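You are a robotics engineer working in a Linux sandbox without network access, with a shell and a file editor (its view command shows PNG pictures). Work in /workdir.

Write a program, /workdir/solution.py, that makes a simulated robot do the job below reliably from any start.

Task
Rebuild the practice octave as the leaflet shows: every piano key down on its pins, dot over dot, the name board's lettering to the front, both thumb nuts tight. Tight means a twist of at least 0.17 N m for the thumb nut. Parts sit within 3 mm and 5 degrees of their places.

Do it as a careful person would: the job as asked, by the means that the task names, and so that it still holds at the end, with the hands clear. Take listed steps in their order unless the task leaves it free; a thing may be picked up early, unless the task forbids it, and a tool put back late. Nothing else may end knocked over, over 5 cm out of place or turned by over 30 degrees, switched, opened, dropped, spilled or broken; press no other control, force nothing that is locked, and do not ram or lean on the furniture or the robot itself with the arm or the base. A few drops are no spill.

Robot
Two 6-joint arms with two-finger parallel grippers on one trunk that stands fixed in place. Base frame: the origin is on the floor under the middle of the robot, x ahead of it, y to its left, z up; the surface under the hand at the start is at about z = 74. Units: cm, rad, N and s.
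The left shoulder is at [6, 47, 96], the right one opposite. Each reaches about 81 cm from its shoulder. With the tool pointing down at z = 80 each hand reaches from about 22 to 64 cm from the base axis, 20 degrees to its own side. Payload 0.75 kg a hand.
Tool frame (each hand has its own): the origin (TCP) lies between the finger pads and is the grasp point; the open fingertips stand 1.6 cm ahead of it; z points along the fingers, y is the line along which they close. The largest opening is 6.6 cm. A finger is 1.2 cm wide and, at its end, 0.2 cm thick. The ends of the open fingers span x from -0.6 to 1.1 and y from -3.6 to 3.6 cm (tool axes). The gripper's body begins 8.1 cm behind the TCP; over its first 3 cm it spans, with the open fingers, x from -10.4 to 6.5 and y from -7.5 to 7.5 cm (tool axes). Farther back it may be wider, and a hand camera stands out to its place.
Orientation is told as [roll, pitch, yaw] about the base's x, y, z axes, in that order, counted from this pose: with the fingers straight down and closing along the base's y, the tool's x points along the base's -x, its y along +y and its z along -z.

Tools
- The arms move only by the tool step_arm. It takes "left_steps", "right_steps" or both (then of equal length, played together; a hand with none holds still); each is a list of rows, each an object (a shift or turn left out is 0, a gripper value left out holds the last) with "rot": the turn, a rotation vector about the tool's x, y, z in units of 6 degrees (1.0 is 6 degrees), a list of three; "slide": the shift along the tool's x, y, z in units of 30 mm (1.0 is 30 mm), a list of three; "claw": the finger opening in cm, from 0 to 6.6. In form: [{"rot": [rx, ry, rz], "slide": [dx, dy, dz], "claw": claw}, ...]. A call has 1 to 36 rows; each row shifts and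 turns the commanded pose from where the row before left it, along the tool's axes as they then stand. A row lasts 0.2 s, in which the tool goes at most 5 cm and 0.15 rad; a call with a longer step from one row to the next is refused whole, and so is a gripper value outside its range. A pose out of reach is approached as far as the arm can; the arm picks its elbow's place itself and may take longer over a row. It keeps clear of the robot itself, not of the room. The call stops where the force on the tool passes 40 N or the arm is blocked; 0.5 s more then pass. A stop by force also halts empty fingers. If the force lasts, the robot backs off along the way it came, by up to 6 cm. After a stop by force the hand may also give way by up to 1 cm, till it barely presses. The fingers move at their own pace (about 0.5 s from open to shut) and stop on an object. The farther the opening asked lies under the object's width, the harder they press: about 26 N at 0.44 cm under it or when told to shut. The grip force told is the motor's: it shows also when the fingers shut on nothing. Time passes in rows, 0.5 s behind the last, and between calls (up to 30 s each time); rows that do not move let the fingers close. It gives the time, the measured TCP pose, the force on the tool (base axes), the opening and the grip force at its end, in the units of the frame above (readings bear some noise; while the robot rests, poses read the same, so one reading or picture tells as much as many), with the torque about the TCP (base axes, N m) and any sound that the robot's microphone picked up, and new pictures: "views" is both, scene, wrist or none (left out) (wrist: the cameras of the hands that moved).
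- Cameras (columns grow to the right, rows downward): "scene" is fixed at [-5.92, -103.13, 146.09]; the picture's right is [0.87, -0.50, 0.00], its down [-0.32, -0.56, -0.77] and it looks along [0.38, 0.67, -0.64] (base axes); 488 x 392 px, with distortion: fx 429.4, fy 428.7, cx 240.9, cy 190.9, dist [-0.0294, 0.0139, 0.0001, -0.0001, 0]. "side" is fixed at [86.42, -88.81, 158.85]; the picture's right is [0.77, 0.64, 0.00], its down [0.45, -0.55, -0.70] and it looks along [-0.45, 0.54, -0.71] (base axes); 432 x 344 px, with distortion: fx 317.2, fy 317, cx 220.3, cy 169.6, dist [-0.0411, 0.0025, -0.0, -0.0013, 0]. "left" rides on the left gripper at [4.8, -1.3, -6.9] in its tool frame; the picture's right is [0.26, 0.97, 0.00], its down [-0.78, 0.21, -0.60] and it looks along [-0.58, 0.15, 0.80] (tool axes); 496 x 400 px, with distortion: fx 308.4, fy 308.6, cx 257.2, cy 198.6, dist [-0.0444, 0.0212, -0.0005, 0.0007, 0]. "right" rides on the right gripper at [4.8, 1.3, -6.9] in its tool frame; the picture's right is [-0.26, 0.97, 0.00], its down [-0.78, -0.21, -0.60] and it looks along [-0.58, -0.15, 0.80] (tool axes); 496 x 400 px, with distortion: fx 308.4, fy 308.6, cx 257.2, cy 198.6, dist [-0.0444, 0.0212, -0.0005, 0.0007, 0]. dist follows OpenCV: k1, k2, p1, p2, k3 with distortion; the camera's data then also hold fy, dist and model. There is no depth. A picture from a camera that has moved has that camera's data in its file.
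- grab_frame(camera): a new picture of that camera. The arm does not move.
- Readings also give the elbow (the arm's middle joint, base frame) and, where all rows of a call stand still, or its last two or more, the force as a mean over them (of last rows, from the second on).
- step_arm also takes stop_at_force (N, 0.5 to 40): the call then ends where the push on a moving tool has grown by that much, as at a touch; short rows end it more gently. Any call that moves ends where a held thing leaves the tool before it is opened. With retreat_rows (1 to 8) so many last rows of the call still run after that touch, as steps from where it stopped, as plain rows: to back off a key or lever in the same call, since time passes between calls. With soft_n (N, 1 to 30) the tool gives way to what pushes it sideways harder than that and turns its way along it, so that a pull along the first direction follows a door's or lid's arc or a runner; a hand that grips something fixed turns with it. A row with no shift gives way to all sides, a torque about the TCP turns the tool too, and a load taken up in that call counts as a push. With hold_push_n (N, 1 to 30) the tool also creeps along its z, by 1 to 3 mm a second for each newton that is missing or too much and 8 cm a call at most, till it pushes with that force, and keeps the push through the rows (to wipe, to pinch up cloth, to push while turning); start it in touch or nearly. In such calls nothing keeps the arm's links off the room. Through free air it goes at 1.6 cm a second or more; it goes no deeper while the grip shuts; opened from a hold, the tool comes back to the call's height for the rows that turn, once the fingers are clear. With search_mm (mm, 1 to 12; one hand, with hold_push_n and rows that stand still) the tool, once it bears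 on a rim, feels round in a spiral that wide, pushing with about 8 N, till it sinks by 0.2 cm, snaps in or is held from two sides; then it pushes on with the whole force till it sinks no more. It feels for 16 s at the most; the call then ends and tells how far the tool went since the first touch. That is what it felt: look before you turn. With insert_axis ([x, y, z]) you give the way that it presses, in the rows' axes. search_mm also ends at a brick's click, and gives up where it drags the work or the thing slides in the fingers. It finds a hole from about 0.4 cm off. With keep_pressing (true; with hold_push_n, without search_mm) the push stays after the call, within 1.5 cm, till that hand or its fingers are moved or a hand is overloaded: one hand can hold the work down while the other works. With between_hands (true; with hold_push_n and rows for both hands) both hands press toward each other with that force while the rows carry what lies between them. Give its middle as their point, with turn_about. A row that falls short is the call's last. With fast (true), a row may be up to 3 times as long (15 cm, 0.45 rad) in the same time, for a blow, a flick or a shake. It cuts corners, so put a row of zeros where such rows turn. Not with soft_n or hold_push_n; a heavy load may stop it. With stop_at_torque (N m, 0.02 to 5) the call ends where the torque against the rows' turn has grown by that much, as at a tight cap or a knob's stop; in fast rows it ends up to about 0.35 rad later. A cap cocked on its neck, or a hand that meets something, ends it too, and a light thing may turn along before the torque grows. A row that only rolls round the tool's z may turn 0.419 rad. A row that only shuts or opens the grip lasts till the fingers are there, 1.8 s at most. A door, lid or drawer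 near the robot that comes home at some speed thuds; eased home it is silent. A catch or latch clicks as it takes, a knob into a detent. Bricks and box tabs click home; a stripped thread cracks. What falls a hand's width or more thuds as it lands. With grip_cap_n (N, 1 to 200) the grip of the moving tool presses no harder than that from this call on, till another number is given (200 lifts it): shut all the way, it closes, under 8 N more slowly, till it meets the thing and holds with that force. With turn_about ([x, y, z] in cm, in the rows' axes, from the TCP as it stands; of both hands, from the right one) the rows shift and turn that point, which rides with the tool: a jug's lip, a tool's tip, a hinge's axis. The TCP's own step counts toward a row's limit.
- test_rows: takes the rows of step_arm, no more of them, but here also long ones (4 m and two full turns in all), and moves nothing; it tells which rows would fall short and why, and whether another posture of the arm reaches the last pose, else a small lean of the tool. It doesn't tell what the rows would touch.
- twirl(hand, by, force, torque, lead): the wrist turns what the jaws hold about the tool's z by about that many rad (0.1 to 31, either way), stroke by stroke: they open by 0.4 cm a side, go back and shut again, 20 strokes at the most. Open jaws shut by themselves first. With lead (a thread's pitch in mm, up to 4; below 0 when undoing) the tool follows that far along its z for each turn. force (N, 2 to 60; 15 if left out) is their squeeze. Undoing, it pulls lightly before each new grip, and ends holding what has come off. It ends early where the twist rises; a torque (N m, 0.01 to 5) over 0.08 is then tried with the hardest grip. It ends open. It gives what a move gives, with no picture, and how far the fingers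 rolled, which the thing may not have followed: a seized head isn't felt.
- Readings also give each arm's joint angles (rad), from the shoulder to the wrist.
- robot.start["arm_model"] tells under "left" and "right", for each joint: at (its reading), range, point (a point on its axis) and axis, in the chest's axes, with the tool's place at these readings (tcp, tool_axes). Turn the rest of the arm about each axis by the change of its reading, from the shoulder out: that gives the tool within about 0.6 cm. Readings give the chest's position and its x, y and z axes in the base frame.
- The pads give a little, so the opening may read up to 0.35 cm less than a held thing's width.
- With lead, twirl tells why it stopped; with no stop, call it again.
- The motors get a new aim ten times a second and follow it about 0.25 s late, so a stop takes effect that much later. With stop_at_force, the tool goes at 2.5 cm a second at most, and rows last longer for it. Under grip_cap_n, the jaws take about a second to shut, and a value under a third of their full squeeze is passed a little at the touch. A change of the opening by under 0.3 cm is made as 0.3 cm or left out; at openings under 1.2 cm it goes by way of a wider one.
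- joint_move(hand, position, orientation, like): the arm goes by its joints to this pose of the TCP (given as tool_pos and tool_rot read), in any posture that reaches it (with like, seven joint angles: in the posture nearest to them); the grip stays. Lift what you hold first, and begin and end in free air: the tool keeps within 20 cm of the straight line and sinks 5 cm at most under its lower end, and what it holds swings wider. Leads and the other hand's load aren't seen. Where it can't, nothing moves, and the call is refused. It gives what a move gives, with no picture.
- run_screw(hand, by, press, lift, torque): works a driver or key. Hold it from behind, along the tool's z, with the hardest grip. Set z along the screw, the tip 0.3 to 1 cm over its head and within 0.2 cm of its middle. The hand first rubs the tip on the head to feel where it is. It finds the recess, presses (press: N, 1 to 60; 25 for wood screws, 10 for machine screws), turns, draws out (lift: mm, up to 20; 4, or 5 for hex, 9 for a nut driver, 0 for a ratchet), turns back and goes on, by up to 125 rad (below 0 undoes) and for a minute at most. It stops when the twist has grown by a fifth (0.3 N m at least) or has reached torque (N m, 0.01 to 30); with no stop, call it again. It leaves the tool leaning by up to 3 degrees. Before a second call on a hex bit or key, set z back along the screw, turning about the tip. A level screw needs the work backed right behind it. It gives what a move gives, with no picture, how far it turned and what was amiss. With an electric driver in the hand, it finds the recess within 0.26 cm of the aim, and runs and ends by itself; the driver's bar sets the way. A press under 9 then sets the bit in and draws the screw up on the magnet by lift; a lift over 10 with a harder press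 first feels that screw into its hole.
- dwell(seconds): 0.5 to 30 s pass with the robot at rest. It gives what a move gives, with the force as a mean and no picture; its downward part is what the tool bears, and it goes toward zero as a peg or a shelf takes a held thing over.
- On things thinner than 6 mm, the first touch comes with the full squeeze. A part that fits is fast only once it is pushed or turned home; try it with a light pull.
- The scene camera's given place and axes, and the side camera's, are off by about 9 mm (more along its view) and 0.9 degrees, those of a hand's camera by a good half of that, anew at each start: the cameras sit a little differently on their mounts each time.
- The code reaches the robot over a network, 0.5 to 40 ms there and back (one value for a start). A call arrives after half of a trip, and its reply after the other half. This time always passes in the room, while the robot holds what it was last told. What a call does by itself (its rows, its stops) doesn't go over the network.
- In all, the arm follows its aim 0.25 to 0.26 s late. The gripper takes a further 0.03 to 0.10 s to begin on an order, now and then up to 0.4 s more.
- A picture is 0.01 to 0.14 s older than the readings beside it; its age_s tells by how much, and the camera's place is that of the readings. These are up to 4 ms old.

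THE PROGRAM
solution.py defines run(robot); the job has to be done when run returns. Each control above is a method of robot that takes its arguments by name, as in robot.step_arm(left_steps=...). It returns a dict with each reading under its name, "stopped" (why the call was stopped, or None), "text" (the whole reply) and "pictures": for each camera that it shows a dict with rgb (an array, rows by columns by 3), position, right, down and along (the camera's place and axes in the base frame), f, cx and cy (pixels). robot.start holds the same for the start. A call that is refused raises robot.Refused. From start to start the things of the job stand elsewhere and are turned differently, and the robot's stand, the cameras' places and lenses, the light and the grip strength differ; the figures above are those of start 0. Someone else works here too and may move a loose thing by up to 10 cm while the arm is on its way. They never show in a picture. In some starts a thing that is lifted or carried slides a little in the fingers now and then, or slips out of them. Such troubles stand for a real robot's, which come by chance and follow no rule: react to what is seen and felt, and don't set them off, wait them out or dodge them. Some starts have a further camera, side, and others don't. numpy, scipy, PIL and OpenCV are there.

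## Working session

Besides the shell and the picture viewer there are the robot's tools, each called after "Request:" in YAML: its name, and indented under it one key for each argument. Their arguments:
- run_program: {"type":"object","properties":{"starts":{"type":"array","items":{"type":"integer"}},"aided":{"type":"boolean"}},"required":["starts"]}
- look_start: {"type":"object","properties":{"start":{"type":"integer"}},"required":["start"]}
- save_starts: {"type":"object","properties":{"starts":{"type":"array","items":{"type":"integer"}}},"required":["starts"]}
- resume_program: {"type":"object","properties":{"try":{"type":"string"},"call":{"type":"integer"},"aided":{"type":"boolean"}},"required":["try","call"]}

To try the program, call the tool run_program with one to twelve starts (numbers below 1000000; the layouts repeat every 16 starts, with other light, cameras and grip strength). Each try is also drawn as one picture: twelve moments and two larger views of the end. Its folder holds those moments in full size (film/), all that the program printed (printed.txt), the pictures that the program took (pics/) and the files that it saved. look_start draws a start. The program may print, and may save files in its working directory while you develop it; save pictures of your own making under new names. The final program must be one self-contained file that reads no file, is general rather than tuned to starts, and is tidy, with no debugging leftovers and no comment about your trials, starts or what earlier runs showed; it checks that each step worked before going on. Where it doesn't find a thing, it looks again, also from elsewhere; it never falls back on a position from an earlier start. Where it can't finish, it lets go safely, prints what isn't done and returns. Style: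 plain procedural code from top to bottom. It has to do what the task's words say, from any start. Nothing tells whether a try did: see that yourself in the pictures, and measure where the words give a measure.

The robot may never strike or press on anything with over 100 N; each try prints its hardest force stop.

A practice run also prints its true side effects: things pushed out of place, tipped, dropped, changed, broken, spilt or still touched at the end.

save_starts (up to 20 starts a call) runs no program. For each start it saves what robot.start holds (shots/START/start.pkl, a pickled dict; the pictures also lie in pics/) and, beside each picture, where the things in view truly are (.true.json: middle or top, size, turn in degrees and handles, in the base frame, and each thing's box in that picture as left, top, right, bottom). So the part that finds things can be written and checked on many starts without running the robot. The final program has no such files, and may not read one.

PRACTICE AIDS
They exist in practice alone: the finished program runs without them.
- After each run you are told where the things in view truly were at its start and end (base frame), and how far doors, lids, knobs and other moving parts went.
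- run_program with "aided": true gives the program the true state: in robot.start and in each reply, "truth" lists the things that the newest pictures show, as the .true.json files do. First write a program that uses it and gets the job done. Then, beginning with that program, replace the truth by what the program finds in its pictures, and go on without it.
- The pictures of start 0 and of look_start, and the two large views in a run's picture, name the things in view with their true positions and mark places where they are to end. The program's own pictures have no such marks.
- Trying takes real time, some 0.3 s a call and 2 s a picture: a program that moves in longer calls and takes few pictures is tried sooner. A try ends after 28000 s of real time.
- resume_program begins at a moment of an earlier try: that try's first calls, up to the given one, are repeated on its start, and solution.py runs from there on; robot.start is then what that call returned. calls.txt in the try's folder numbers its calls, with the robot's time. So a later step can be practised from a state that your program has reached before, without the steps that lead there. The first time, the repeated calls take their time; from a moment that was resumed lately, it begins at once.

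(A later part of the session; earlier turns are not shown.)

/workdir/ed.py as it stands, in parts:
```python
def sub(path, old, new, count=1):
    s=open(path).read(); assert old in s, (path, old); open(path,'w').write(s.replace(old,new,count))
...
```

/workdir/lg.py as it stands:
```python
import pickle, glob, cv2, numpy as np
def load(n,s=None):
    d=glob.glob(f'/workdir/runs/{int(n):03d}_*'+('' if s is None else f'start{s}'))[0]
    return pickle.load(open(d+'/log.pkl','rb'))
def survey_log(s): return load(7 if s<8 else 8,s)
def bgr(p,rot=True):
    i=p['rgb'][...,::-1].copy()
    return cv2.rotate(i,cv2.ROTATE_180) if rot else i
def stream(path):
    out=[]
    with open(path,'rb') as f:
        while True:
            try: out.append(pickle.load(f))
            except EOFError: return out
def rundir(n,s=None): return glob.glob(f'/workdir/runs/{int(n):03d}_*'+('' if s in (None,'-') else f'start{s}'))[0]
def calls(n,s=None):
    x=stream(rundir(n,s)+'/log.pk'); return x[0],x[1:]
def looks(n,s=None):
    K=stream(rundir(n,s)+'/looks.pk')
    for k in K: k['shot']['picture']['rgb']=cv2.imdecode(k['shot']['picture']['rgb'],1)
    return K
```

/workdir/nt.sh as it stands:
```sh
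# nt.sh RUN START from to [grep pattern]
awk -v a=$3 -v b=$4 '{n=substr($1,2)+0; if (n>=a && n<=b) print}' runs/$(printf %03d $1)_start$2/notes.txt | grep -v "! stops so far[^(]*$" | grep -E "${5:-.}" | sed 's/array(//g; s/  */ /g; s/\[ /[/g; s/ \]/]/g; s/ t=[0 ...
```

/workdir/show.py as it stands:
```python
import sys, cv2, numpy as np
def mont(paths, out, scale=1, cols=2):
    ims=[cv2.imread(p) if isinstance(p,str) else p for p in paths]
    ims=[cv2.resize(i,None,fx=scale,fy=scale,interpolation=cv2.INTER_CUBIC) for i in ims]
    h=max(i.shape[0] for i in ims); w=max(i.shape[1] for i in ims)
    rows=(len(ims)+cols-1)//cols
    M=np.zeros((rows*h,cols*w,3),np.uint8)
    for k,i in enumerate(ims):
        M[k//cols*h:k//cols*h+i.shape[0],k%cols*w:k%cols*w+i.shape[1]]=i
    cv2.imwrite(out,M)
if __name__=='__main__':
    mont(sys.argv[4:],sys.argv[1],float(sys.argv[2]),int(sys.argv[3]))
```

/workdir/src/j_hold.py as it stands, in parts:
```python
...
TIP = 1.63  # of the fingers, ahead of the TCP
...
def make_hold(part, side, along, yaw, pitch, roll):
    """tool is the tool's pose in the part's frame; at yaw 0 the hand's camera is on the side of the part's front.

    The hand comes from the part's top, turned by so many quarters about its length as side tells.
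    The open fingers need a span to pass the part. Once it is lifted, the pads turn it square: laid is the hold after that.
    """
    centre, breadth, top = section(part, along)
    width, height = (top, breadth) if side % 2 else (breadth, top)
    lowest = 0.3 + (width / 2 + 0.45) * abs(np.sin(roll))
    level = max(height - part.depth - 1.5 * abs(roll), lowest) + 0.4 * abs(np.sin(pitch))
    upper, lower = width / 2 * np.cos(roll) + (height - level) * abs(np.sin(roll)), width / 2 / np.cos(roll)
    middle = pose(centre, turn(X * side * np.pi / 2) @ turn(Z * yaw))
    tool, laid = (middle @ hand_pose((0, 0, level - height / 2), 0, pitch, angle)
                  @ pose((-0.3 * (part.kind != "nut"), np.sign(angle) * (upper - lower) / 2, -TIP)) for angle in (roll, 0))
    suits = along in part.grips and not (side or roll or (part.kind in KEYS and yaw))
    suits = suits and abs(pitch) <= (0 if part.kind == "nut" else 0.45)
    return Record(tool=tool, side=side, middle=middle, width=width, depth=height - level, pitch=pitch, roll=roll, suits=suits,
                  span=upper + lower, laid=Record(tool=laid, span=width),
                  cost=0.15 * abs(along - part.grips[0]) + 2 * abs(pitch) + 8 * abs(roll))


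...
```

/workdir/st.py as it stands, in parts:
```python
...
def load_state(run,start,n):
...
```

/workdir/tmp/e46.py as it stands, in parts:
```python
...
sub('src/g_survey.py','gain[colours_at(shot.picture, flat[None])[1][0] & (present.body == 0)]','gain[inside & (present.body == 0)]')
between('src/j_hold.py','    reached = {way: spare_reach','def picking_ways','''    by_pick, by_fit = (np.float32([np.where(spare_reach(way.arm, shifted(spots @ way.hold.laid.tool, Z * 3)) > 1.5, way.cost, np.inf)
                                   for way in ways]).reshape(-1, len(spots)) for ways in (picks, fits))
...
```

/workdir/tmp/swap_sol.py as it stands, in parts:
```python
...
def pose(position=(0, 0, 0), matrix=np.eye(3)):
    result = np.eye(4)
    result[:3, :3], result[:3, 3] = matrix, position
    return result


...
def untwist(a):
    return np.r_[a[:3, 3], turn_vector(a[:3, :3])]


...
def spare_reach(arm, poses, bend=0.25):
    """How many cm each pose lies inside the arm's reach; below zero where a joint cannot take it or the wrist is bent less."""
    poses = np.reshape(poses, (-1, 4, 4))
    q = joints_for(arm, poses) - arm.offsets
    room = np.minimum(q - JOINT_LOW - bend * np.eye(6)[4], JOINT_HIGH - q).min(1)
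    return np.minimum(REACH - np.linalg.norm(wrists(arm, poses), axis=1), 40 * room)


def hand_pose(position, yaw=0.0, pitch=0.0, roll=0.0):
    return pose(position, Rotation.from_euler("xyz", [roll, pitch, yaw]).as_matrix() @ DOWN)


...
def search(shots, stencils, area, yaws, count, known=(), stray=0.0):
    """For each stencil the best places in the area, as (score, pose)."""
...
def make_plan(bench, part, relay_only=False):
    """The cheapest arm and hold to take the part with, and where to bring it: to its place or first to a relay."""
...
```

View /workdir/tmp/a.png

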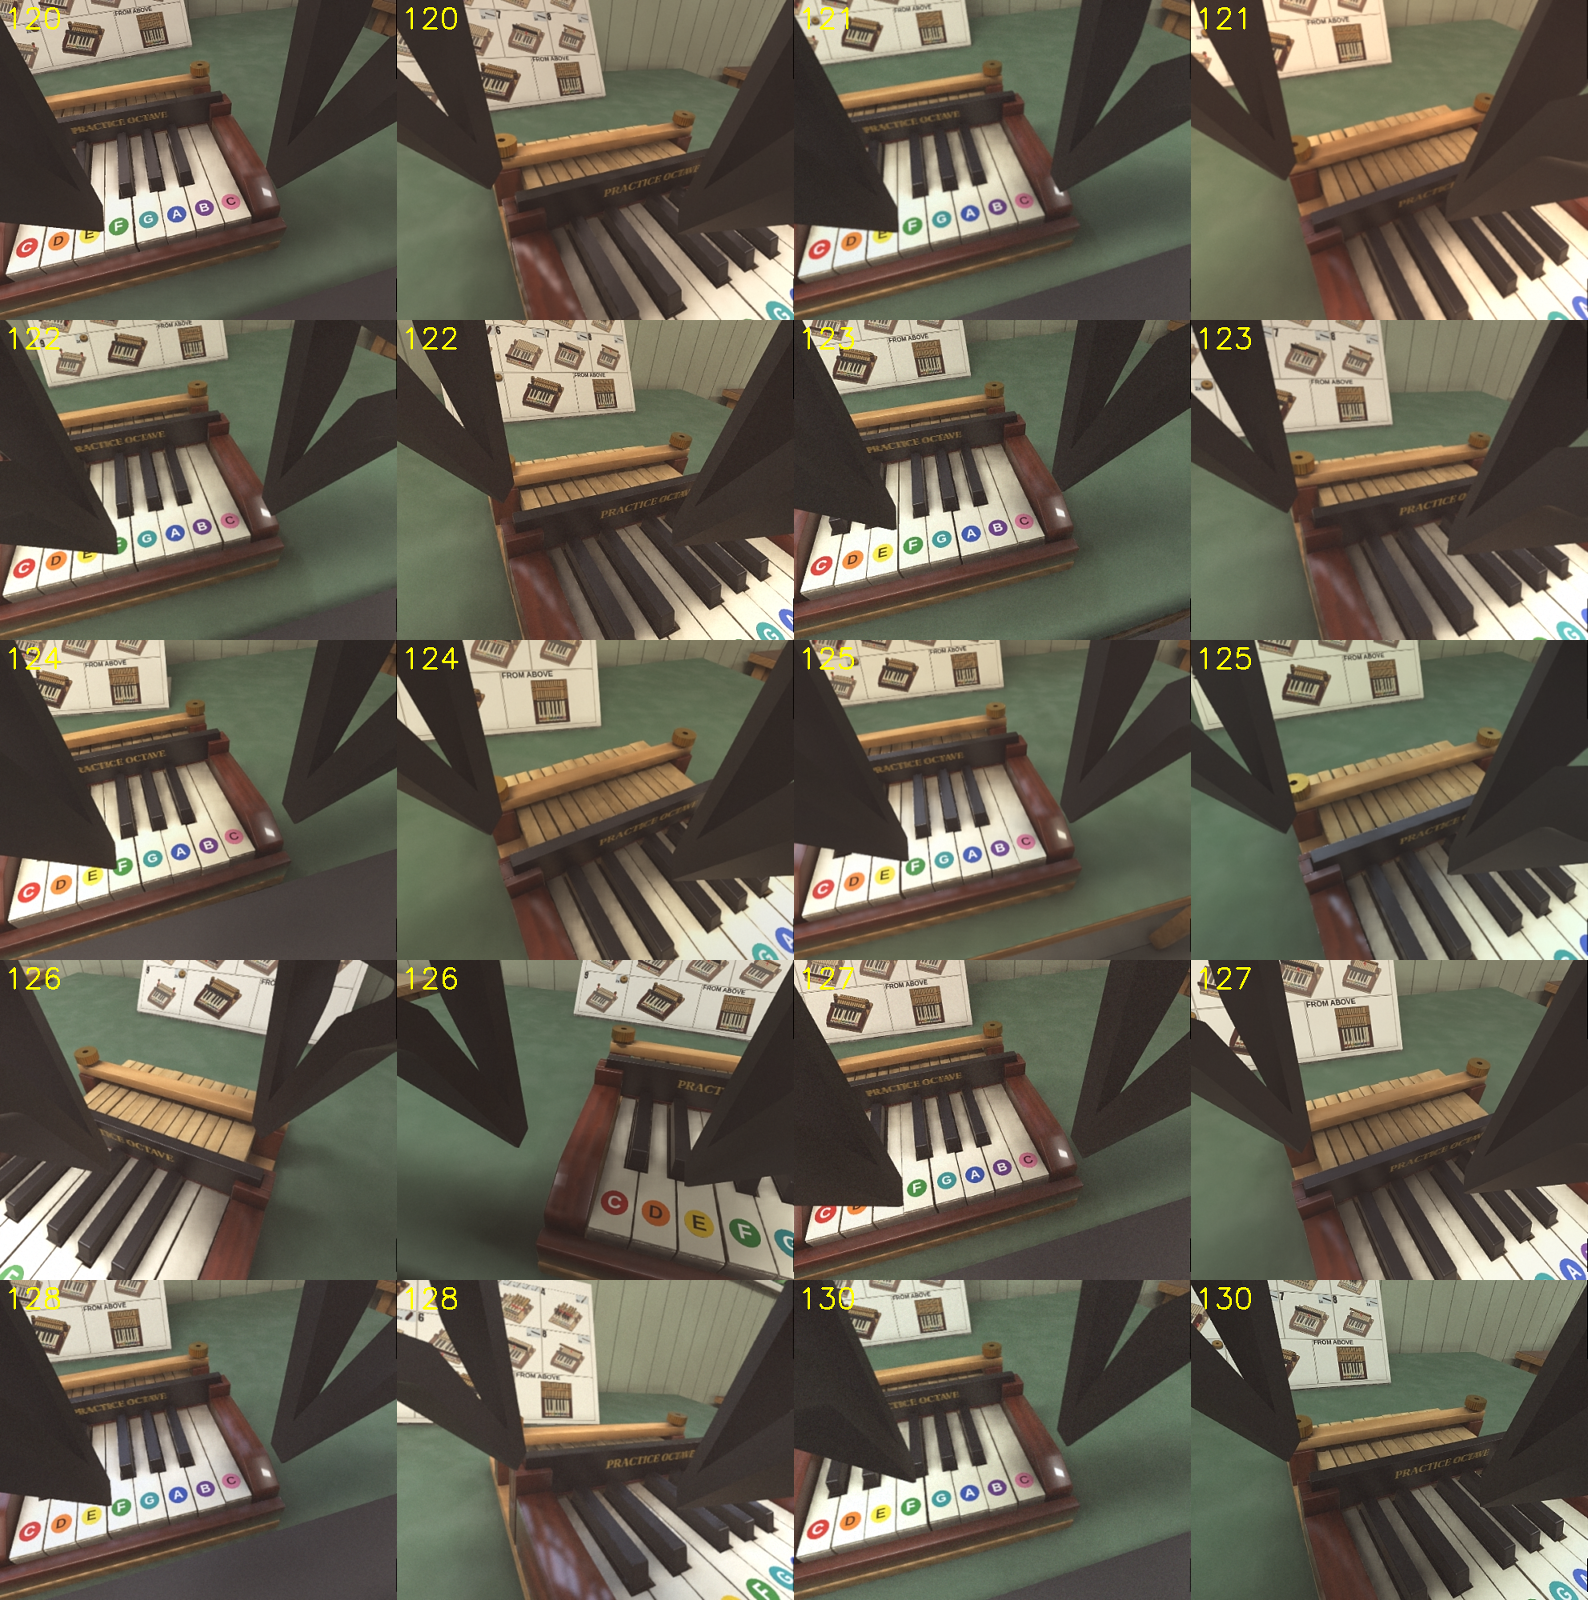

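```bash
cd /workdir && W=200 ./nt.sh 30 124 592 625; echo; W=200 ./nt.sh 29 108 0 9999 "grip missed"; cat calls.py | head -20; W=190 ./nt.sh 30 128 437 472
```

```text
[593] checked 0.52 0.52 129.0 [0.032 0.054 -0.072 0. -0. 0.002] [-0.077 -0.066] [23.09 -4.933 74. 0. 0. 0.011] [-0.022 0.012 0.013 0.003 0.001 0.001]
[593] dot rail None
[593] checkpoint 277 MB
[593] == thumb nut right 3.08 -0.75 0 True
[595] sight thumb nut right 0.65 0.62 94.0 [-0.069 -0.092 0. 0. 0. 0.003] [-0.022 -0.126 0.095 0.001 0. 0.]
[598] sight thumb nut right 0.67 0.55 113.0 [-0.058 -0.007 0. -0. 0. 0.001] [-0.028 -0.094 0.031 0. -0. -0.]
[601] gripped 0.0 [-0.037 0.024 -0.014 0. 0.001 0.]
[602] SETBACK the grip missed the thumb nut
[602] checkpoint 277 MB
[613] sought thumb nut True 0.65 [64.981 -21.775 74.01 0.01 0.015 -1.487]
[613] == thumb nut right 3.05 -0.75 0 True
[615] sight thumb nut right 0.66 0.66 91.0 [-0.081 -0.126 0. 0. -0. 0.001] [-0.019 -0.141 0.047 0.001 -0. 0.]
[618] sight thumb nut right 0.63 0.58 109.0 [-0.034 -0.003 0. 0. -0. 0.001] [-0.026 -0.127 0.029 0.001 -0. -0.]
[620] gripped 2.22 [0.001 -0.101 0.253 0.001 0. 0.]
[622] inspect 0.59 0.46 91.0 0.0 0.0 [-0.014 -0.089 -0.004 0. 0. 0.] [0. 0. 0. 0. 0. 0.]
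[624] inspect 0.58 0.46 93.0 0.29 94.0 [-0.048 -0.04 -0.018 0. 0.001 -0.] [0.082 -0.079 -0.093 0. 0.001 -0.001]

[895] SETBACK the grip missed the thumb nut
import sys; from lg import *
np.set_printoptions(precision=3,suppress=True,linewidth=200)
s,L=calls(sys.argv[1],sys.argv[2])
for e in L:
    n=e['n']
    if not int(sys.argv[3])<=n<=int(sys.argv[4]): continue
    r=e['r']; side=[k for k in ('left','right') if k+'_steps' in e['args'] or e['args'].get('hand')==k][0]
    rows=e['args'].get(side+'_steps',[]); sl=sum((np.array(x.get('slide',[0,0,0]))*3 for x in rows),np.zeros(3))
    extra=[l for l in r['text'].split('\n') if not l.startswith(('left_','right_','chest','time_s','left joints','right joints'))]
    print(n,e['name'][:5],side[0],len(rows),sl.round(2),r[side+'_tool_pos'],r[side+'_tool_rot'],'F',r[side+'_contact_force'],'M',r[side+'_moment'],r[side+'_grip_width'],*( [r[side+'_joint angles']] if len(sys.argv)>5 else []),*extra)
[437] sought black key True 0.56 [34.094 -49.547 74.675 1.477 0.473 0.487]
[437] == black key right 0.0 0 0 False
[439] sight black key right 0.34 0.49 133.0 [0.087 -0.122 0. -0. -0. -0.005] [-0.095 0.031 0.18 0.004 -0. -0.002]
[441] sight black key right 0.42 0.55 168.0 [-0.044 0.022 0. 0. -0. -0.006] [-0.003 -0.064 0.483 -0.005 0. 0.001]
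[443] gripped 1.68 [0.013 -0.022 0.034 -0.001 -0. -0.005]
[445] inspect 0.43 0.34 154.0 0.07 10.0 [0.296 0.1 -0.116 0.002 -0.001 -0.004] [-0.038 -0.075 0.094 0.002 -0.002 -0.001]
[445] meeting right 2.88 0 7.03 -0.2
[447] GUESSES 25 0.22 0.27
[447] inspect 0.34 0.22 134.0 0.0 0.0 [-0.151 0.332 -0.106 -0.001 -0.009 -0.152] [0. 0. 0. 0. 0. 0.]
[449] offered 0.2 0.16 215.0 [0.921 -0.213 -0.986 -0.005 0.033 -0.003]
[451] offered 0.17 0.13 414.0 [0.108 -0.076 -0.091 -0.004 -0.006 0.007]
[451] SETBACK the black key is not where the other hand should hold it
[451] checkpoint 251 MB
[454] inspect 0.39 0.37 158.0 0.0 0.0 [0.185 -0.022 -0.11 0.001 -0.043 0.001] [0. 0. 0. 0. 0. 0.]
[457] set down [0.03 0.014 0.207 0.001 -0.003 -0.002] 0.2
[469] sought black key True 0.5 [38.42 -0.602 74.598 0.466 1.937 1.983]
[469] == black key right 0.0 0 0 False
[471] sight black key right 0.36 0.55 133.0 [0.263 -0.008 0. 0. 0. 0.001] [0.024 -0.033 0.092 0. 0. -0.]
```

```bash
cd /workdir && python calls.py 30 124 596 603 | cut -c1-200; python calls.py 30 124 616 622 | cut -c1-200;  python calls.py 29 108 890 896 | cut -c1-200; W=200 ./nt.sh 29 108 885 915; python lk.py 30 124 "[595,598,615,618,622]" 1 3
```

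```text
596 step_ r 5 [0.06 0.01 5.11] [59.99, -23.62, 76.92] [-0.106, -0.742, 0.178] F [-3.7, -3.0, 0.8] M [0.12, 0.05, 0.05] 4.1
597 step_ r 4 [-0.18  0.09  0.  ] [60.06, -23.38, 76.77] [-0.115, -0.736, 0.183] F [-3.4, -2.0, 0.8] M [0.01, 0.04, -0.03] 4.1
598 step_ r 1 [0. 0. 0.] [60.15, -23.38, 76.83] [-0.117, -0.74, 0.185] F [-2.2, -0.8, -0.6] M [0.04, 0.05, -0.02] 4.1
599 step_ r 5 [-0.24  0.05  1.6 ] [61.72, -23.3, 76.15] [-0.108, -0.754, 0.18] F [3.2, 2.3, -3.1] M [-0.16, -0.03, -0.13] 4.1
600 step_ r 4 [ 0.27  0.05 -0.02] [61.29, -23.2, 75.74] [-0.11, -0.738, 0.19] F [-0.6, -0.2, -0.2] M [0.01, -0.09, 0.04] 4.1
601 step_ r 1 [0. 0. 0.] [61.34, -23.25, 75.84] [-0.106, -0.742, 0.18] F [2.1, -0.1, -1.9] M [0.21, 0.04, 0.13] 0.0
602 step_ r 1 [0. 0. 0.] [61.4, -23.24, 75.9] [-0.105, -0.747, 0.178] F [3.6, 2.0, -2.2] M [0.02, 0.01, -0.02] 4.0
603 step_ r 7 [-4.04 -0.39 -4.4 ] [61.25, -23.22, 81.68] [-0.105, -0.736, 0.173] F [-4.6, -2.4, -0.5] M [0.13, -0.08, 0.17] 4.0
616 step_ r 5 [-0.12 -0.26  4.93] [62.79, -23.41, 77.02] [-0.039, -0.743, 0.885] F [-2.0, -0.7, -0.9] M [0.13, 0.1, 0.13] 4.1
617 step_ r 4 [-0.04 -0.03  0.  ] [62.91, -23.36, 77.15] [-0.037, -0.747, 0.888] F [0.6, 0.8, -3.0] M [-0.03, -0.15, -0.18] 4.1
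618 step_ r 1 [0. 0. 0.] [62.9, -23.37, 77.16] [-0.037, -0.747, 0.888] F [1.5, 1.4, -2.1] M [-0.03, -0.1, -0.2] 4.1
619 step_ r 5 [ 0.02 -0.04  1.66] [63.77, -22.66, 76.1] [-0.04, -0.75, 0.886] F [-0.4, -0.6, -0.3] M [-0.05, 0.08, 0.11] 4.1
620 step_ r 1 [0. 0. 0.] [63.76, -22.69, 76.1] [-0.038, -0.747, 0.887] F [-2.9, -0.6, -0.4] M [-0.04, -0.16, -0.18] 2.22
621 step_ r 6 [-3.39 -0.25 -3.79] [63.85, -22.85, 81.25] [-0.042, -0.747, 0.888] F [6.4, 1.1, -2.3] M [0.07, 0.12, 0.04] 2.22
622 step_ r 1 [0. 0. 0.] [63.84, -22.85, 81.24] [-0.044, -0.747, 0.892] F [4.2, 0.9, -1.6] M [-0.05, -0.09, -0.02] 2.22
890 step_ r 1 [0. 0. 0.] [56.83, -23.57, 80.89] [-0.11, -0.75, 0.185] F [0.0, 1.7, -1.2] M [-0.14, -0.07, -0.06] 6.59
891 step_ r 5 [-0.14  0.04  5.13] [60.19, -23.44, 77.42] [-0.099, -0.75, 0.174] F [1.2, 0.5, -1.1] M [0.03, 0.04, -0.04] 4.09
892 step_ r 1 [0. 0. 0.] [60.2, -23.42, 77.43] [-0.099, -0.75, 0.174] F [1.0, 0.8, -0.9] M [-0.03, 0.01, -0.08] 4.09
893 step_ r 5 [0.09 0.09 1.78] [61.39, -23.28, 76.02] [-0.106, -0.747, 0.187] F [-2.6, -2.4, 0.4] M [0.19, 0.03, 0.16] 4.09
894 step_ r 1 [0. 0. 0.] [61.35, -23.3, 75.98] [-0.109, -0.74, 0.191] F [-3.3, -2.0, 1.1] M [0.04, 0.03, -0.04] 0.0
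895 step_ r 1 [0. 0. 0.] [61.37, -23.28, 76.02] [-0.108, -0.742, 0.189] F [-3.3, -1.8, -0.4] M [-0.07, 0.0, 0.05] 3.99
896 step_ r 7 [-3.99 -0.39 -4.47] [61.4, -23.14, 82.0] [-0.105, -0.728, 0.188] F [3.5, 2.5, -1.2] M [-0.14, 0.07, -0.21] 3.99
[888] checked 0.38 0.37 129.0 [-0.019 0.018 -0.198 -0.02 0.007 0.004] [0.035 -0.431] [23.755 -5.295 74.001 0. -0. 0.008] [-0.015 0.056 -0.009 0.005 0.002 0.002]
[888] checkpoint 438 MB
[888] == thumb nut right 3.09 -0.75 0 True
[890] sight thumb nut right 0.69 0.66 94.0 [0.039 -0.139 0. 0. 0. 0.004] [-0.071 -0.13 0.046 0.001 -0.001 0.]
[892] sight thumb nut right 0.68 0.6 112.0 [-0.038 0.012 0. -0. 0. 0.002] [-0.079 -0.136 0.023 0. -0.001 -0.001]
[894] gripped 0.0 [-0.033 -0.016 0.114 -0.003 0.003 0.002]
[895] SETBACK the grip missed the thumb nut
[895] checkpoint 438 MB
[906] sought thumb nut True 0.56 [69.57 -20.098 74.033 0.011 -0.015 -1.397]
[906] == thumb nut right 3.1 -0.75 0 True
[908] sight thumb nut right 0.7 0.71 103.0 [-0.069 -0.095 0. 0. -0. 0.] [-0.013 -0.118 0.038 0.001 -0. 0.]
[910] sight thumb nut right 0.65 0.63 106.0 [-0.027 -0.029 0. -0. 0. 0.001] [-0.016 -0.101 0.025 0.001 -0. 0.]
[912] gripped 2.21 [0.055 -0.048 0.078 0.002 -0.001 0.001]
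[914] inspect 0.59 0.43 83.0 0.0 0.0 [0.15 -0.146 0.031 0. 0. 0.] [0. 0. 0. 0. 0. 0.]
```

View /workdir/tmp/a.png

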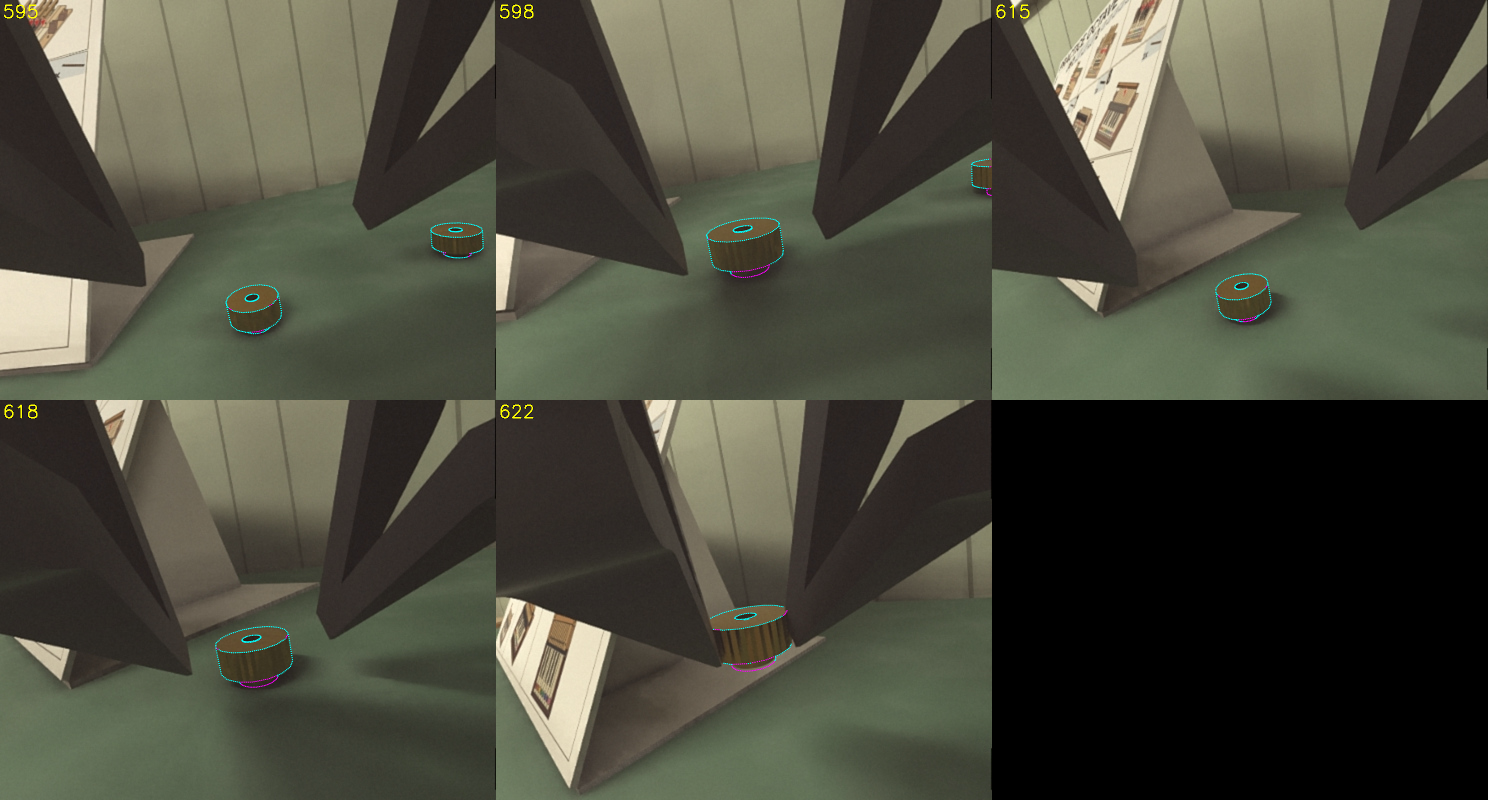

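```bash
cd /workdir && cat > tmp/e52.py <<'EOF'
from ed import *
sub('src/j_hold.py', '''    tool, laid = (middle @ hand_pose((0, 0, level - height / 2), 0, pitch, angle)
                  @ pose((-0.3 * (part.kind != "nut"), np.sign(angle) * (upper - lower) / 2, -TIP)) for angle in (roll, 0))
''', '''    beyond, pad = -0.35 * np.sin(pitch) * (part.kind == "nut"), 0.3 * bool(part.kind != "nut" or pitch)
    tool, laid = (middle @ hand_pose((beyond, 0, level - height / 2), 0, pitch, angle)
                  @ pose((-pad, np.sign(angle) * (upper - lower) / 2, -TIP)) for angle in (roll, 0))
''')
sub('src/j_hold.py', '''    The open fingers need a span to pass the part. Once it is lifted, the pads turn it square: laid is the hold after that.
''', '''    The open fingers need a span to pass the part. Once it is lifted, the pads turn it square: laid is the hold after that.
    A nut is held on the wrist's axis, or by a leaning hand with the fingertips beyond its middle, lest it be squeezed out.
''')
EOF
python - < tmp/e52.py; cat t_plan.py | cut -c1-200; timeout 550 python t_plan.py "range(16)" 2>&1 | cut -c1-220 | tail -20
```

```text
# plan feasibility on the 16 layouts: python t_plan.py "range(16)"
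from st import *
import dev, lg, re
class Stop(Exception): pass
def mw(*a): raise Stop
dev.make_way=mw
N=[]
dev.note=lambda *a: N.append(a)
LAY=pickle.load(open('tmp/layouts.pkl','rb'))
for L in eval(sys.argv[1]):
    run,st=(19,32+L) if L<8 else (22,64+L)
    cps=sorted(int(re.search(r'state_(\d+)',f).group(1)) for f in glob.glob(lg.rundir(run,st)+'/state_*'))
    old=pickle.load(open(f'{lg.rundir(run,st)}/state_{[c for c in cps if c][0]}.pkl','rb'))
    bench=load_state(22,72,38); t=time.time()
    if old['backdrop'].shape==bench.backdrop.shape: bench.backdrop=old['backdrop'].astype(float)
    else: print('no backdrop')
    for a in bench.arms: a.trim=np.eye(4); a.offsets=np.zeros(6)
    f,poses=LAY[L]; bench.frame.pose=bench.home=f; out=[]
    for p,a in zip(bench.parts,poses): p.pose=a; p.base=None
    sh=frame_shift(bench); out.append(f'{time.time()-t:.0f}s way{len(in_the_way(bench,sh))}')
    try: sh.any() and shift_frame(bench,sh)
    except Stop: bench.frame.pose=shifted(f,sh); out.append(str(sh[:2]))
    for p in bench.parts:
        try: pl=make_plan(bench,p)
        except Setback as e: out.append(repr(e)); continue
        if pl is None:
            try: draw_near(bench,p)
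            except (Stop,Setback) as e: out.append(repr(e)+str([round(float(np.ravel(x)[0]),1) for x in N[-1][3:]]))
        if pl is not None and pl.hold.roll: out.append(f'roll{pl and pl.hold.roll}')
        if pl is None: out.append(f'{p.kind[:2]}:NONE{untwist(p.pose)[[0,1,5]].round(1)}')
        else:
            sp=spare_reach(pl.arm,p.pose@pl.hold.tool)[0]; sf=9 if pl.place is None else spare_reach(pl.arm,shifted(bench.frame.pose@pl.place,Z*p.entry)@pl.hold.tool)[0]
            if p.kind not in KEYS or min(sp,sf)<1.5: out.append(f"{p.kind[:2]}:{pl.arm.side[0]}{'' if pl.relay is None else '^' if pl.relay[2,3]>80 else '*'}{pl.cost:.1f}"+(f'(p{sp:.1f})' if sp<1.5 el
        p.pose=bench.frame.pose@p.place; p.base=bench.frame
    print(L,round(time.time()-t),' '.join(out),flush=True)
0 15 10s way0 [1.5 0. ] ch:r0.0 ch:r0.0 roll0.15 st:r*4.3 na:l*2.6 ra:r0.0 nu:r0.0 nu:r0.0
1 16 9s way0 [-2. -1.] roll-0.7 ch:l*9.3(p1.0) ch:r0.0 st:l1.4 na:l*1.7 Stop()[-5.0, 2.5, 0.3] ra:NONE[ 66.1 -16.   -1.4] nu:r0.0 nu:r0.0
2 18 10s way0 [-2. -1.] roll-0.15 ch:r*2.6 ch:l*3.4 roll0.3 st:l*4.6(p1.4) na:l*1.7 ra:r0.0 nu:r0.0 nu:r0.0
3 17 9s way1 [-1. -2.] ch:r0.3 ch:r2.7(p1.0) st:l*3.0 na:l*2.9 ra:r0.0 nu:r*2.0 nu:r0.0
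4 17 8s way0 [-1.5  1. ] ch:l*3.2 ch:r2.3(p1.1) st:l0.0 roll-0.45 na:l*6.5(p1.1) ra:r0.3 nu:r*3.2 nu:r*2.2
5 18 10s way0 [-2.5 -1. ] roll0.15 ch:r*3.2 roll-0.6 ch:r*6.2 st:l1.4 roll-0.45 na:l*5.6 ra:r0.0 nu:r*2.9 nu:r*1.6
6 15 9s way0 [-2. -1.] ch:r0.4 roll-0.45 ch:r*5.0 st:l1.4 na:l*3.0 ra:r0.0 nu:r0.0 nu:r0.0
7 14 8s way0 [-2.5 -1. ] ch:r*2.5 roll0.3 ch:r*3.8 st:l1.4 roll-0.15 na:l*3.1 ra:r0.0 nu:r0.0 nu:r0.5
8 16 9s way0 [-1.5 -2. ] roll0.3 ch:r*5.2 ch:r2.0(p0.9) st:l1.4 na:l*2.3 ra:r0.5 nu:r0.0 nu:r*1.6
9 20 10s way0 [-2.5 -1. ] ch:r0.3 ch:r*3.4 st:l1.4 roll0.15 na:l*3.8 ra:r0.0 nu:r*2.3 nu:r0.0
10 16 9s way0 [-1.5 -2. ] ch:l*3.2 ch:l*3.7 st:l1.4 na:l*2.5 ra:r0.0 nu:r0.0 nu:r*1.7
11 14 9s way0 roll-0.15 ch:r*3.5 ch:r0.0 st:l*1.4 na:l*1.8 ra:r0.6 nu:r0.0 nu:r*1.9
12 21 11s way1 [1.5 0. ] ch:l*3.1 ch:r1.9 st:l0.0 na:l1.6(p0.9) ra:r0.0 nu:r*3.1 nu:r*1.5
13 20 10s way0 [-3.  2.] bl:r2.3(p1.0) ch:r*3.2 roll0.3 ch:l*7.0 st:l0.4 roll-0.15 na:l*3.7 Stop()[-10.8, 1.2, 0.3] ra:NONE[ 74.7 -41.1  -1.6] nu:r^7.6 nu:r*1.6
14 20 9s way0 [-3.5  0. ] ch:r*2.8 roll0.7 ch:r*8.0 roll0.3 st:l*6.9 roll0.3 na:l*4.7 ra:r0.0 nu:r0.0 nu:r*1.5
15 15 10s way0 [2. 0.] ch:r0.0 ch:r0.0 st:l0.9 na:l*3.2 ra:r0.0 nu:r0.0 nu:r0.0
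```

```bash
cd /workdir && grep -h "== thumb nut" runs/02[5-9]_start*/notes.txt runs/030_start*/notes.txt | awk '{print $6, $8, $10}' | sort | uniq -c; for f in runs/02[789]_start*/notes.txt runs/030_start*/notes.txt; do awk '/== thumb nut/{p=$8; f=1} /gripped/&&f{print p, $4; f=0}' $f; done | sort | awk '{k=$1; n[k]++; v[k]=v[k]" "$2} END{for(k in n) print k, n[k], substr(v[k],1,150)}'
```

```text
      7 left 0 False
      1 left 0.2 False
      6 right -0.1 True
      5 right -0.2 True
      2 right -0.3 True
      4 right -0.45 True
      2 right -0.6 True
      6 right -0.75 True
     63 right 0 False
      4 right 0.15 True
      1 right 0.2 False
      3 right 0.3 True
      2 right 0.45 True
      1 right 0.66 False
-0.45 4  2.2 2.23 2.35 2.38
-0.1 6  2.2 2.23 2.24 2.34 2.37 2.38
-0.2 5  2.21 2.22 2.22 2.35 2.4
-0.75 6  0.0 0.0 2.2 2.21 2.22 2.24
-0.3 2  2.21 2.25
0.15 4  2.23 2.38 2.38 2.4
-0.6 2  2.24 2.36
0.45 2  2.22 2.3
0 70  2.2 2.2 2.2 2.2 2.2 2.2 2.2 2.2 2.21 2.21 2.21 2.21 2.21 2.21 2.21 2.21 2.21 2.21 2.21 2.22 2.22 2.22 2.22 2.22 2.23 2.23 2.23 2.23 2.23 2.23 2.23 2.
0.66 1  2.32
0.2 2  2.21 2.23
0.3 3  2.24 2.26 2.36
```

```bash
cd /workdir && W=200 ./nt.sh 30 125 760 1060 "==|draw|set down|gripped"|head -14; W=200 ./nt.sh 28 109 600 1060 "== thumb"; cat > tmp/t.py <<'EOF'
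from st import *
import dev, lg, re
LAY=pickle.load(open('tmp/layouts.pkl','rb'))
print([untwist(a)[:3] for a in LAY[13][1][17:]], LAY[13][0][:3,3])
cps=sorted(int(re.search(r'state_(\d+)',f).group(1)) for f in glob.glob(lg.rundir(30,125)+'/state_*')); print(cps)
for c in cps[-7:-3]:
    bench=load_state(30,125,c)
    for p in bench.parts[18:]:
        if not p.base:
            pl=make_plan(bench,p); print(c, p.pose[:3,3], pl.arm.side, pl.cost, pl.hold.pitch, None if pl.relay is None else pl.relay[:3,3], spare_reach(pl.arm,p.pose@pl.hold.tool))
EOF
python - < tmp/t.py
```

```text
[760] == name board right 0.0 0 0 False
[766] gripped 0.89 [0.097 0.026 -0.074 0.001 -0.002 0.002]
[788] draw near rail right [-10.804 -2.067 0.] [0.863] 0.3
[804] == rail right 0.9 0.3 0 False
[810] gripped 1.66 [0.056 0.033 0.057 -0.002 -0.002 0.]
[828] == thumb nut right 7.88 0.45 0 True
[834] gripped 2.22 [0.06 -0.03 0.076 -0.001 0.001 0.]
[842] set down [-0.061 0.014 0.211 0.001 0.002 0.002] -0.4
[844] == thumb nut left 1.5 0 0 False
[853] gripped 2.22 [-0.085 0.084 -0.05 -0. -0.001 0.002]
[947] == thumb nut right 1.49 -0.1 0 True
[957] gripped 2.37 [0.124 0.04 0.383 0.003 -0.004 -0.005]
[964] set down [-0.012 0.041 0.033 0.002 0.002 -0.] -0.8
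[966] == thumb nut right 0.0 0 0 False
[738] == thumb nut right 8.45 -0.45 0 True
[756] == thumb nut left 2.08 0 0 False
[842] == thumb nut right 1.55 0.15 0 True
[859] == thumb nut right 0.0 0 0 False
[array([ 74.669, -41.083,  74.   ]), array([ 66.884, -22.862,  74.   ]), array([ 64.299, -29.272,  74.   ])] [30.671 -5.34  74.002]
[0, 44, 48, 66, 93, 116, 143, 171, 187, 212, 228, 253, 278, 288, 309, 348, 371, 393, 413, 434, 449, 473, 480, 511, 518, 558, 578, 595, 617, 633, 655, 684, 702, 711, 750, 788, 794, 828, 844, 947, 966, 1042, 1051]
794 [ 66.719 -22.875  74.   ] right 7.7589145 -0.45 [12.687  0.    83.3  ] [3.455]
794 [ 64.125 -29.25   74.   ] right 1.5585878 0.15 [ 54. -24.  74.] [2.83]
828 [ 67.083 -22.845  74.   ] right 7.883389 0.45 [12.687  0.    83.3  ] [3.602]
828 [ 63.609 -28.726  74.   ] right 1.5550731 0.15 [ 54. -24.  74.] [3.151]
844 [12.625  0.014 83.3  ] left 1.5032132238333895 0 None [12.069]
844 [ 63.551 -28.581  74.   ] right 1.5544953 0.15 [ 54. -24.  74.] [3.158]
947 [ 63.551 -28.581  74.   ] right 1.5519314 0.15 [ 54. -24.  74.] [2.802]
```

```bash
cd /workdir && python final.py tmp/cleanfile.py && python chk.py tmp/cleanfile.py && wc tmp/cleanfile.py && awk 'length>140{print FILENAME": "FNR": "length}' tmp/cleanfile.py; cat final.py; cat src/a_geo.py src/b_fing.py | head -160
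```

```text
unused []
  2591  17281 131179 tmp/cleanfile.py
tmp/cleanfile.py: 1191: 143
tmp/cleanfile.py: 2243: 145
tmp/cleanfile.py: 2461: 142
# final.py : writes the clean, self-contained program (src/*.py without the logging lines) to the given path
import glob, re, sys
lines = ''.join(open(f).read() for f in sorted(glob.glob('/workdir/src/*.py'))).split('\n')
open(sys.argv[1], 'w').write('\n'.join(l for l in lines if not re.search(r'\b(note|checkpoint)\(', l)))
import functools
import itertools

import cv2
import numpy as np
from scipy.spatial import ConvexHull
from scipy.spatial.transform import Rotation


class Record:
    def __init__(self, **fields):
        self.__dict__.update(fields)


class Setback(Exception):
    """A step did not work out."""


# ---------------------------------------------------------------- poses (4 x 4, cm)

X, Y, Z = np.eye(3)
DOWN = np.diag([-1.0, 1.0, -1.0])


def turn(vector):
    return cv2.Rodrigues(np.array(vector, float))[0]


def turn_vector(matrix):
    return Rotation.from_matrix(matrix).as_rotvec()


def pose(position=(0, 0, 0), matrix=np.eye(3)):
    result = np.eye(4)
    result[:3, :3], result[:3, 3] = matrix, position
    return result


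def inverse(a):
    return pose(-a[:3, :3].T @ a[:3, 3], a[:3, :3].T)


def apply(a, points):
    return np.asarray(points) @ a[:3, :3].T + a[:3, 3]


def twist(six):
    return pose(six[:3], turn(six[3:]))


def flat_pose(x, y, z, yaw):
    return pose((x, y, z), turn(Z * yaw))


def yaw_of(a):
    return np.arctan2(a[1, 0], a[0, 0])


def untwist(a):
    return np.r_[a[:3, 3], turn_vector(a[:3, :3])]


def shifted(a, shift):
    return a + pose(shift) - np.eye(4)


def gap(a, b):
    """Shift and turn from pose a to pose b, in the axes that both are given in."""
    return np.r_[b[:3, 3] - a[:3, 3], turn_vector(b[:3, :3] @ a[:3, :3].T)]


def nudged(a, six):
    return pose(a[:3, 3] + six[:3], turn(six[3:]) @ a[:3, :3])


def norm(vector):
    return float(np.linalg.norm(vector))


# ---------------------------------------------------------------- shapes made of convex solids

PAINTS = {  # of faces that look up
    "table": (86, 118, 95), "board": (182, 170, 113), "wood": (195, 198, 135), "white": (220, 263, 245),
    "black": (62, 70, 65), "mahogany": (101, 80, 67), "felt": (74, 107, 83), "steel": (195, 185, 135),
    "brass": (143, 136, 74), "hole": (62, 60, 42), "finger": (58, 62, 60), "shelf": (72, 82, 82),
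    "crimson": (120, 48, 60),
    "red": (202, 88, 79), "orange": (222, 159, 79), "yellow": (221, 252, 88), "green": (80, 179, 93),
    "teal": (72, 190, 187), "blue": (74, 121, 224), "purple": (121, 91, 181), "pink": (222, 175, 210),
}
PAINT = {name: number for number, name in enumerate(PAINTS)}
LOG_PAINTS = np.log(np.array(list(PAINTS.values())) + 15.0)


def solid(points, paint, traced=True):
    """A convex solid; only the edges of traced solids are sought in pictures."""
    return Record(points=np.array(points, float), paint=PAINT[paint], traced=traced)


def box(xs, ys, zs, paint, traced=True):
    return solid(list(itertools.product(xs, ys, zs)), paint, traced)


def rod(x, y, radius, zs, paint, sides=12, traced=True):
    angles = (np.arange(sides) + 0.5) * 2 * np.pi / sides
    radius = radius * (1 + 3.3 / sides ** 2)
    return solid([(x + radius * np.cos(a), y + radius * np.sin(a), z) for z in zs for a in angles], paint, traced)


def padded(rows, length):
    return rows[np.minimum(np.arange(length), len(rows) - 1)]


def shape(solids):
    """Packs solids into arrays of corners, face planes and edges."""
    all_planes, edges, faces = [], [], []
    for number, item in enumerate(solids):
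        planes = ConvexHull(item.points).equations
        planes = planes[np.unique(planes.round(4) + 0.0, axis=0, return_index=True)[1]]
        on_face = np.abs(item.points @ planes[:, :3].T + planes[:, 3]) < 1e-4
        all_planes.append(padded(planes, 18))
        for i, j in itertools.combinations(range(len(planes)), 2) if item.traced else ():
            shared = np.flatnonzero(on_face[:, i] & on_face[:, j])
            if len(shared) == 2:
                edges.append((number, *shared))
                faces.append((planes[i], planes[j]))
    corners = np.array([padded(item.points, 32) for item in solids])
    edges, faces = np.array(edges, int).reshape(-1, 3), np.array(faces).reshape(-1, 2, 4)
    return Record(corners=corners, planes=np.array(all_planes), paint=np.array([item.paint for item in solids]),
                  edges=edges, ends=corners[edges[:, :1], edges[:, 1:]], faces=faces,
                  sharp=(faces[:, 0, :3] * faces[:, 1, :3]).sum(1) < 0.68,
                  low=corners.min((0, 1)), high=corners.max((0, 1)))


def finger_solids(opening, margin=0.0):
    """The two tapered fingers in the tool's frame, grown by a margin."""
    solids = []
    for side in (1, -1):
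        tip = itertools.product((-0.204 - margin, 0.803 + margin), (-0.006 - margin, 0.162 + margin), (1.627 + margin,))
        root = itertools.product((-2.452 - margin, 2.027 + margin), (0.622 - margin, 2.949 + margin), (-4.6,))
        solids.append(solid([(x, side * (opening / 2 + y), z) for x, y, z in (*tip, *root)], "finger"))
    return solids


@functools.lru_cache
def finger_mask(opening):
    """What the fingers and their rounded roots hide from the hand's camera."""
    profile = ((2.1, -4.3), (2.9, -4.7), (3.25, -5.4), (3.1, -6.4), (-2.6, -4.3), (-3.2, -6.4))
    roots = [solid([(x, side * (opening / 2 + y), z) for x, z in profile for y in (0.55, 3.1)], "finger")
             for side in (1, -1)]
    return shape(finger_solids(opening, 0.05) + roots)
```

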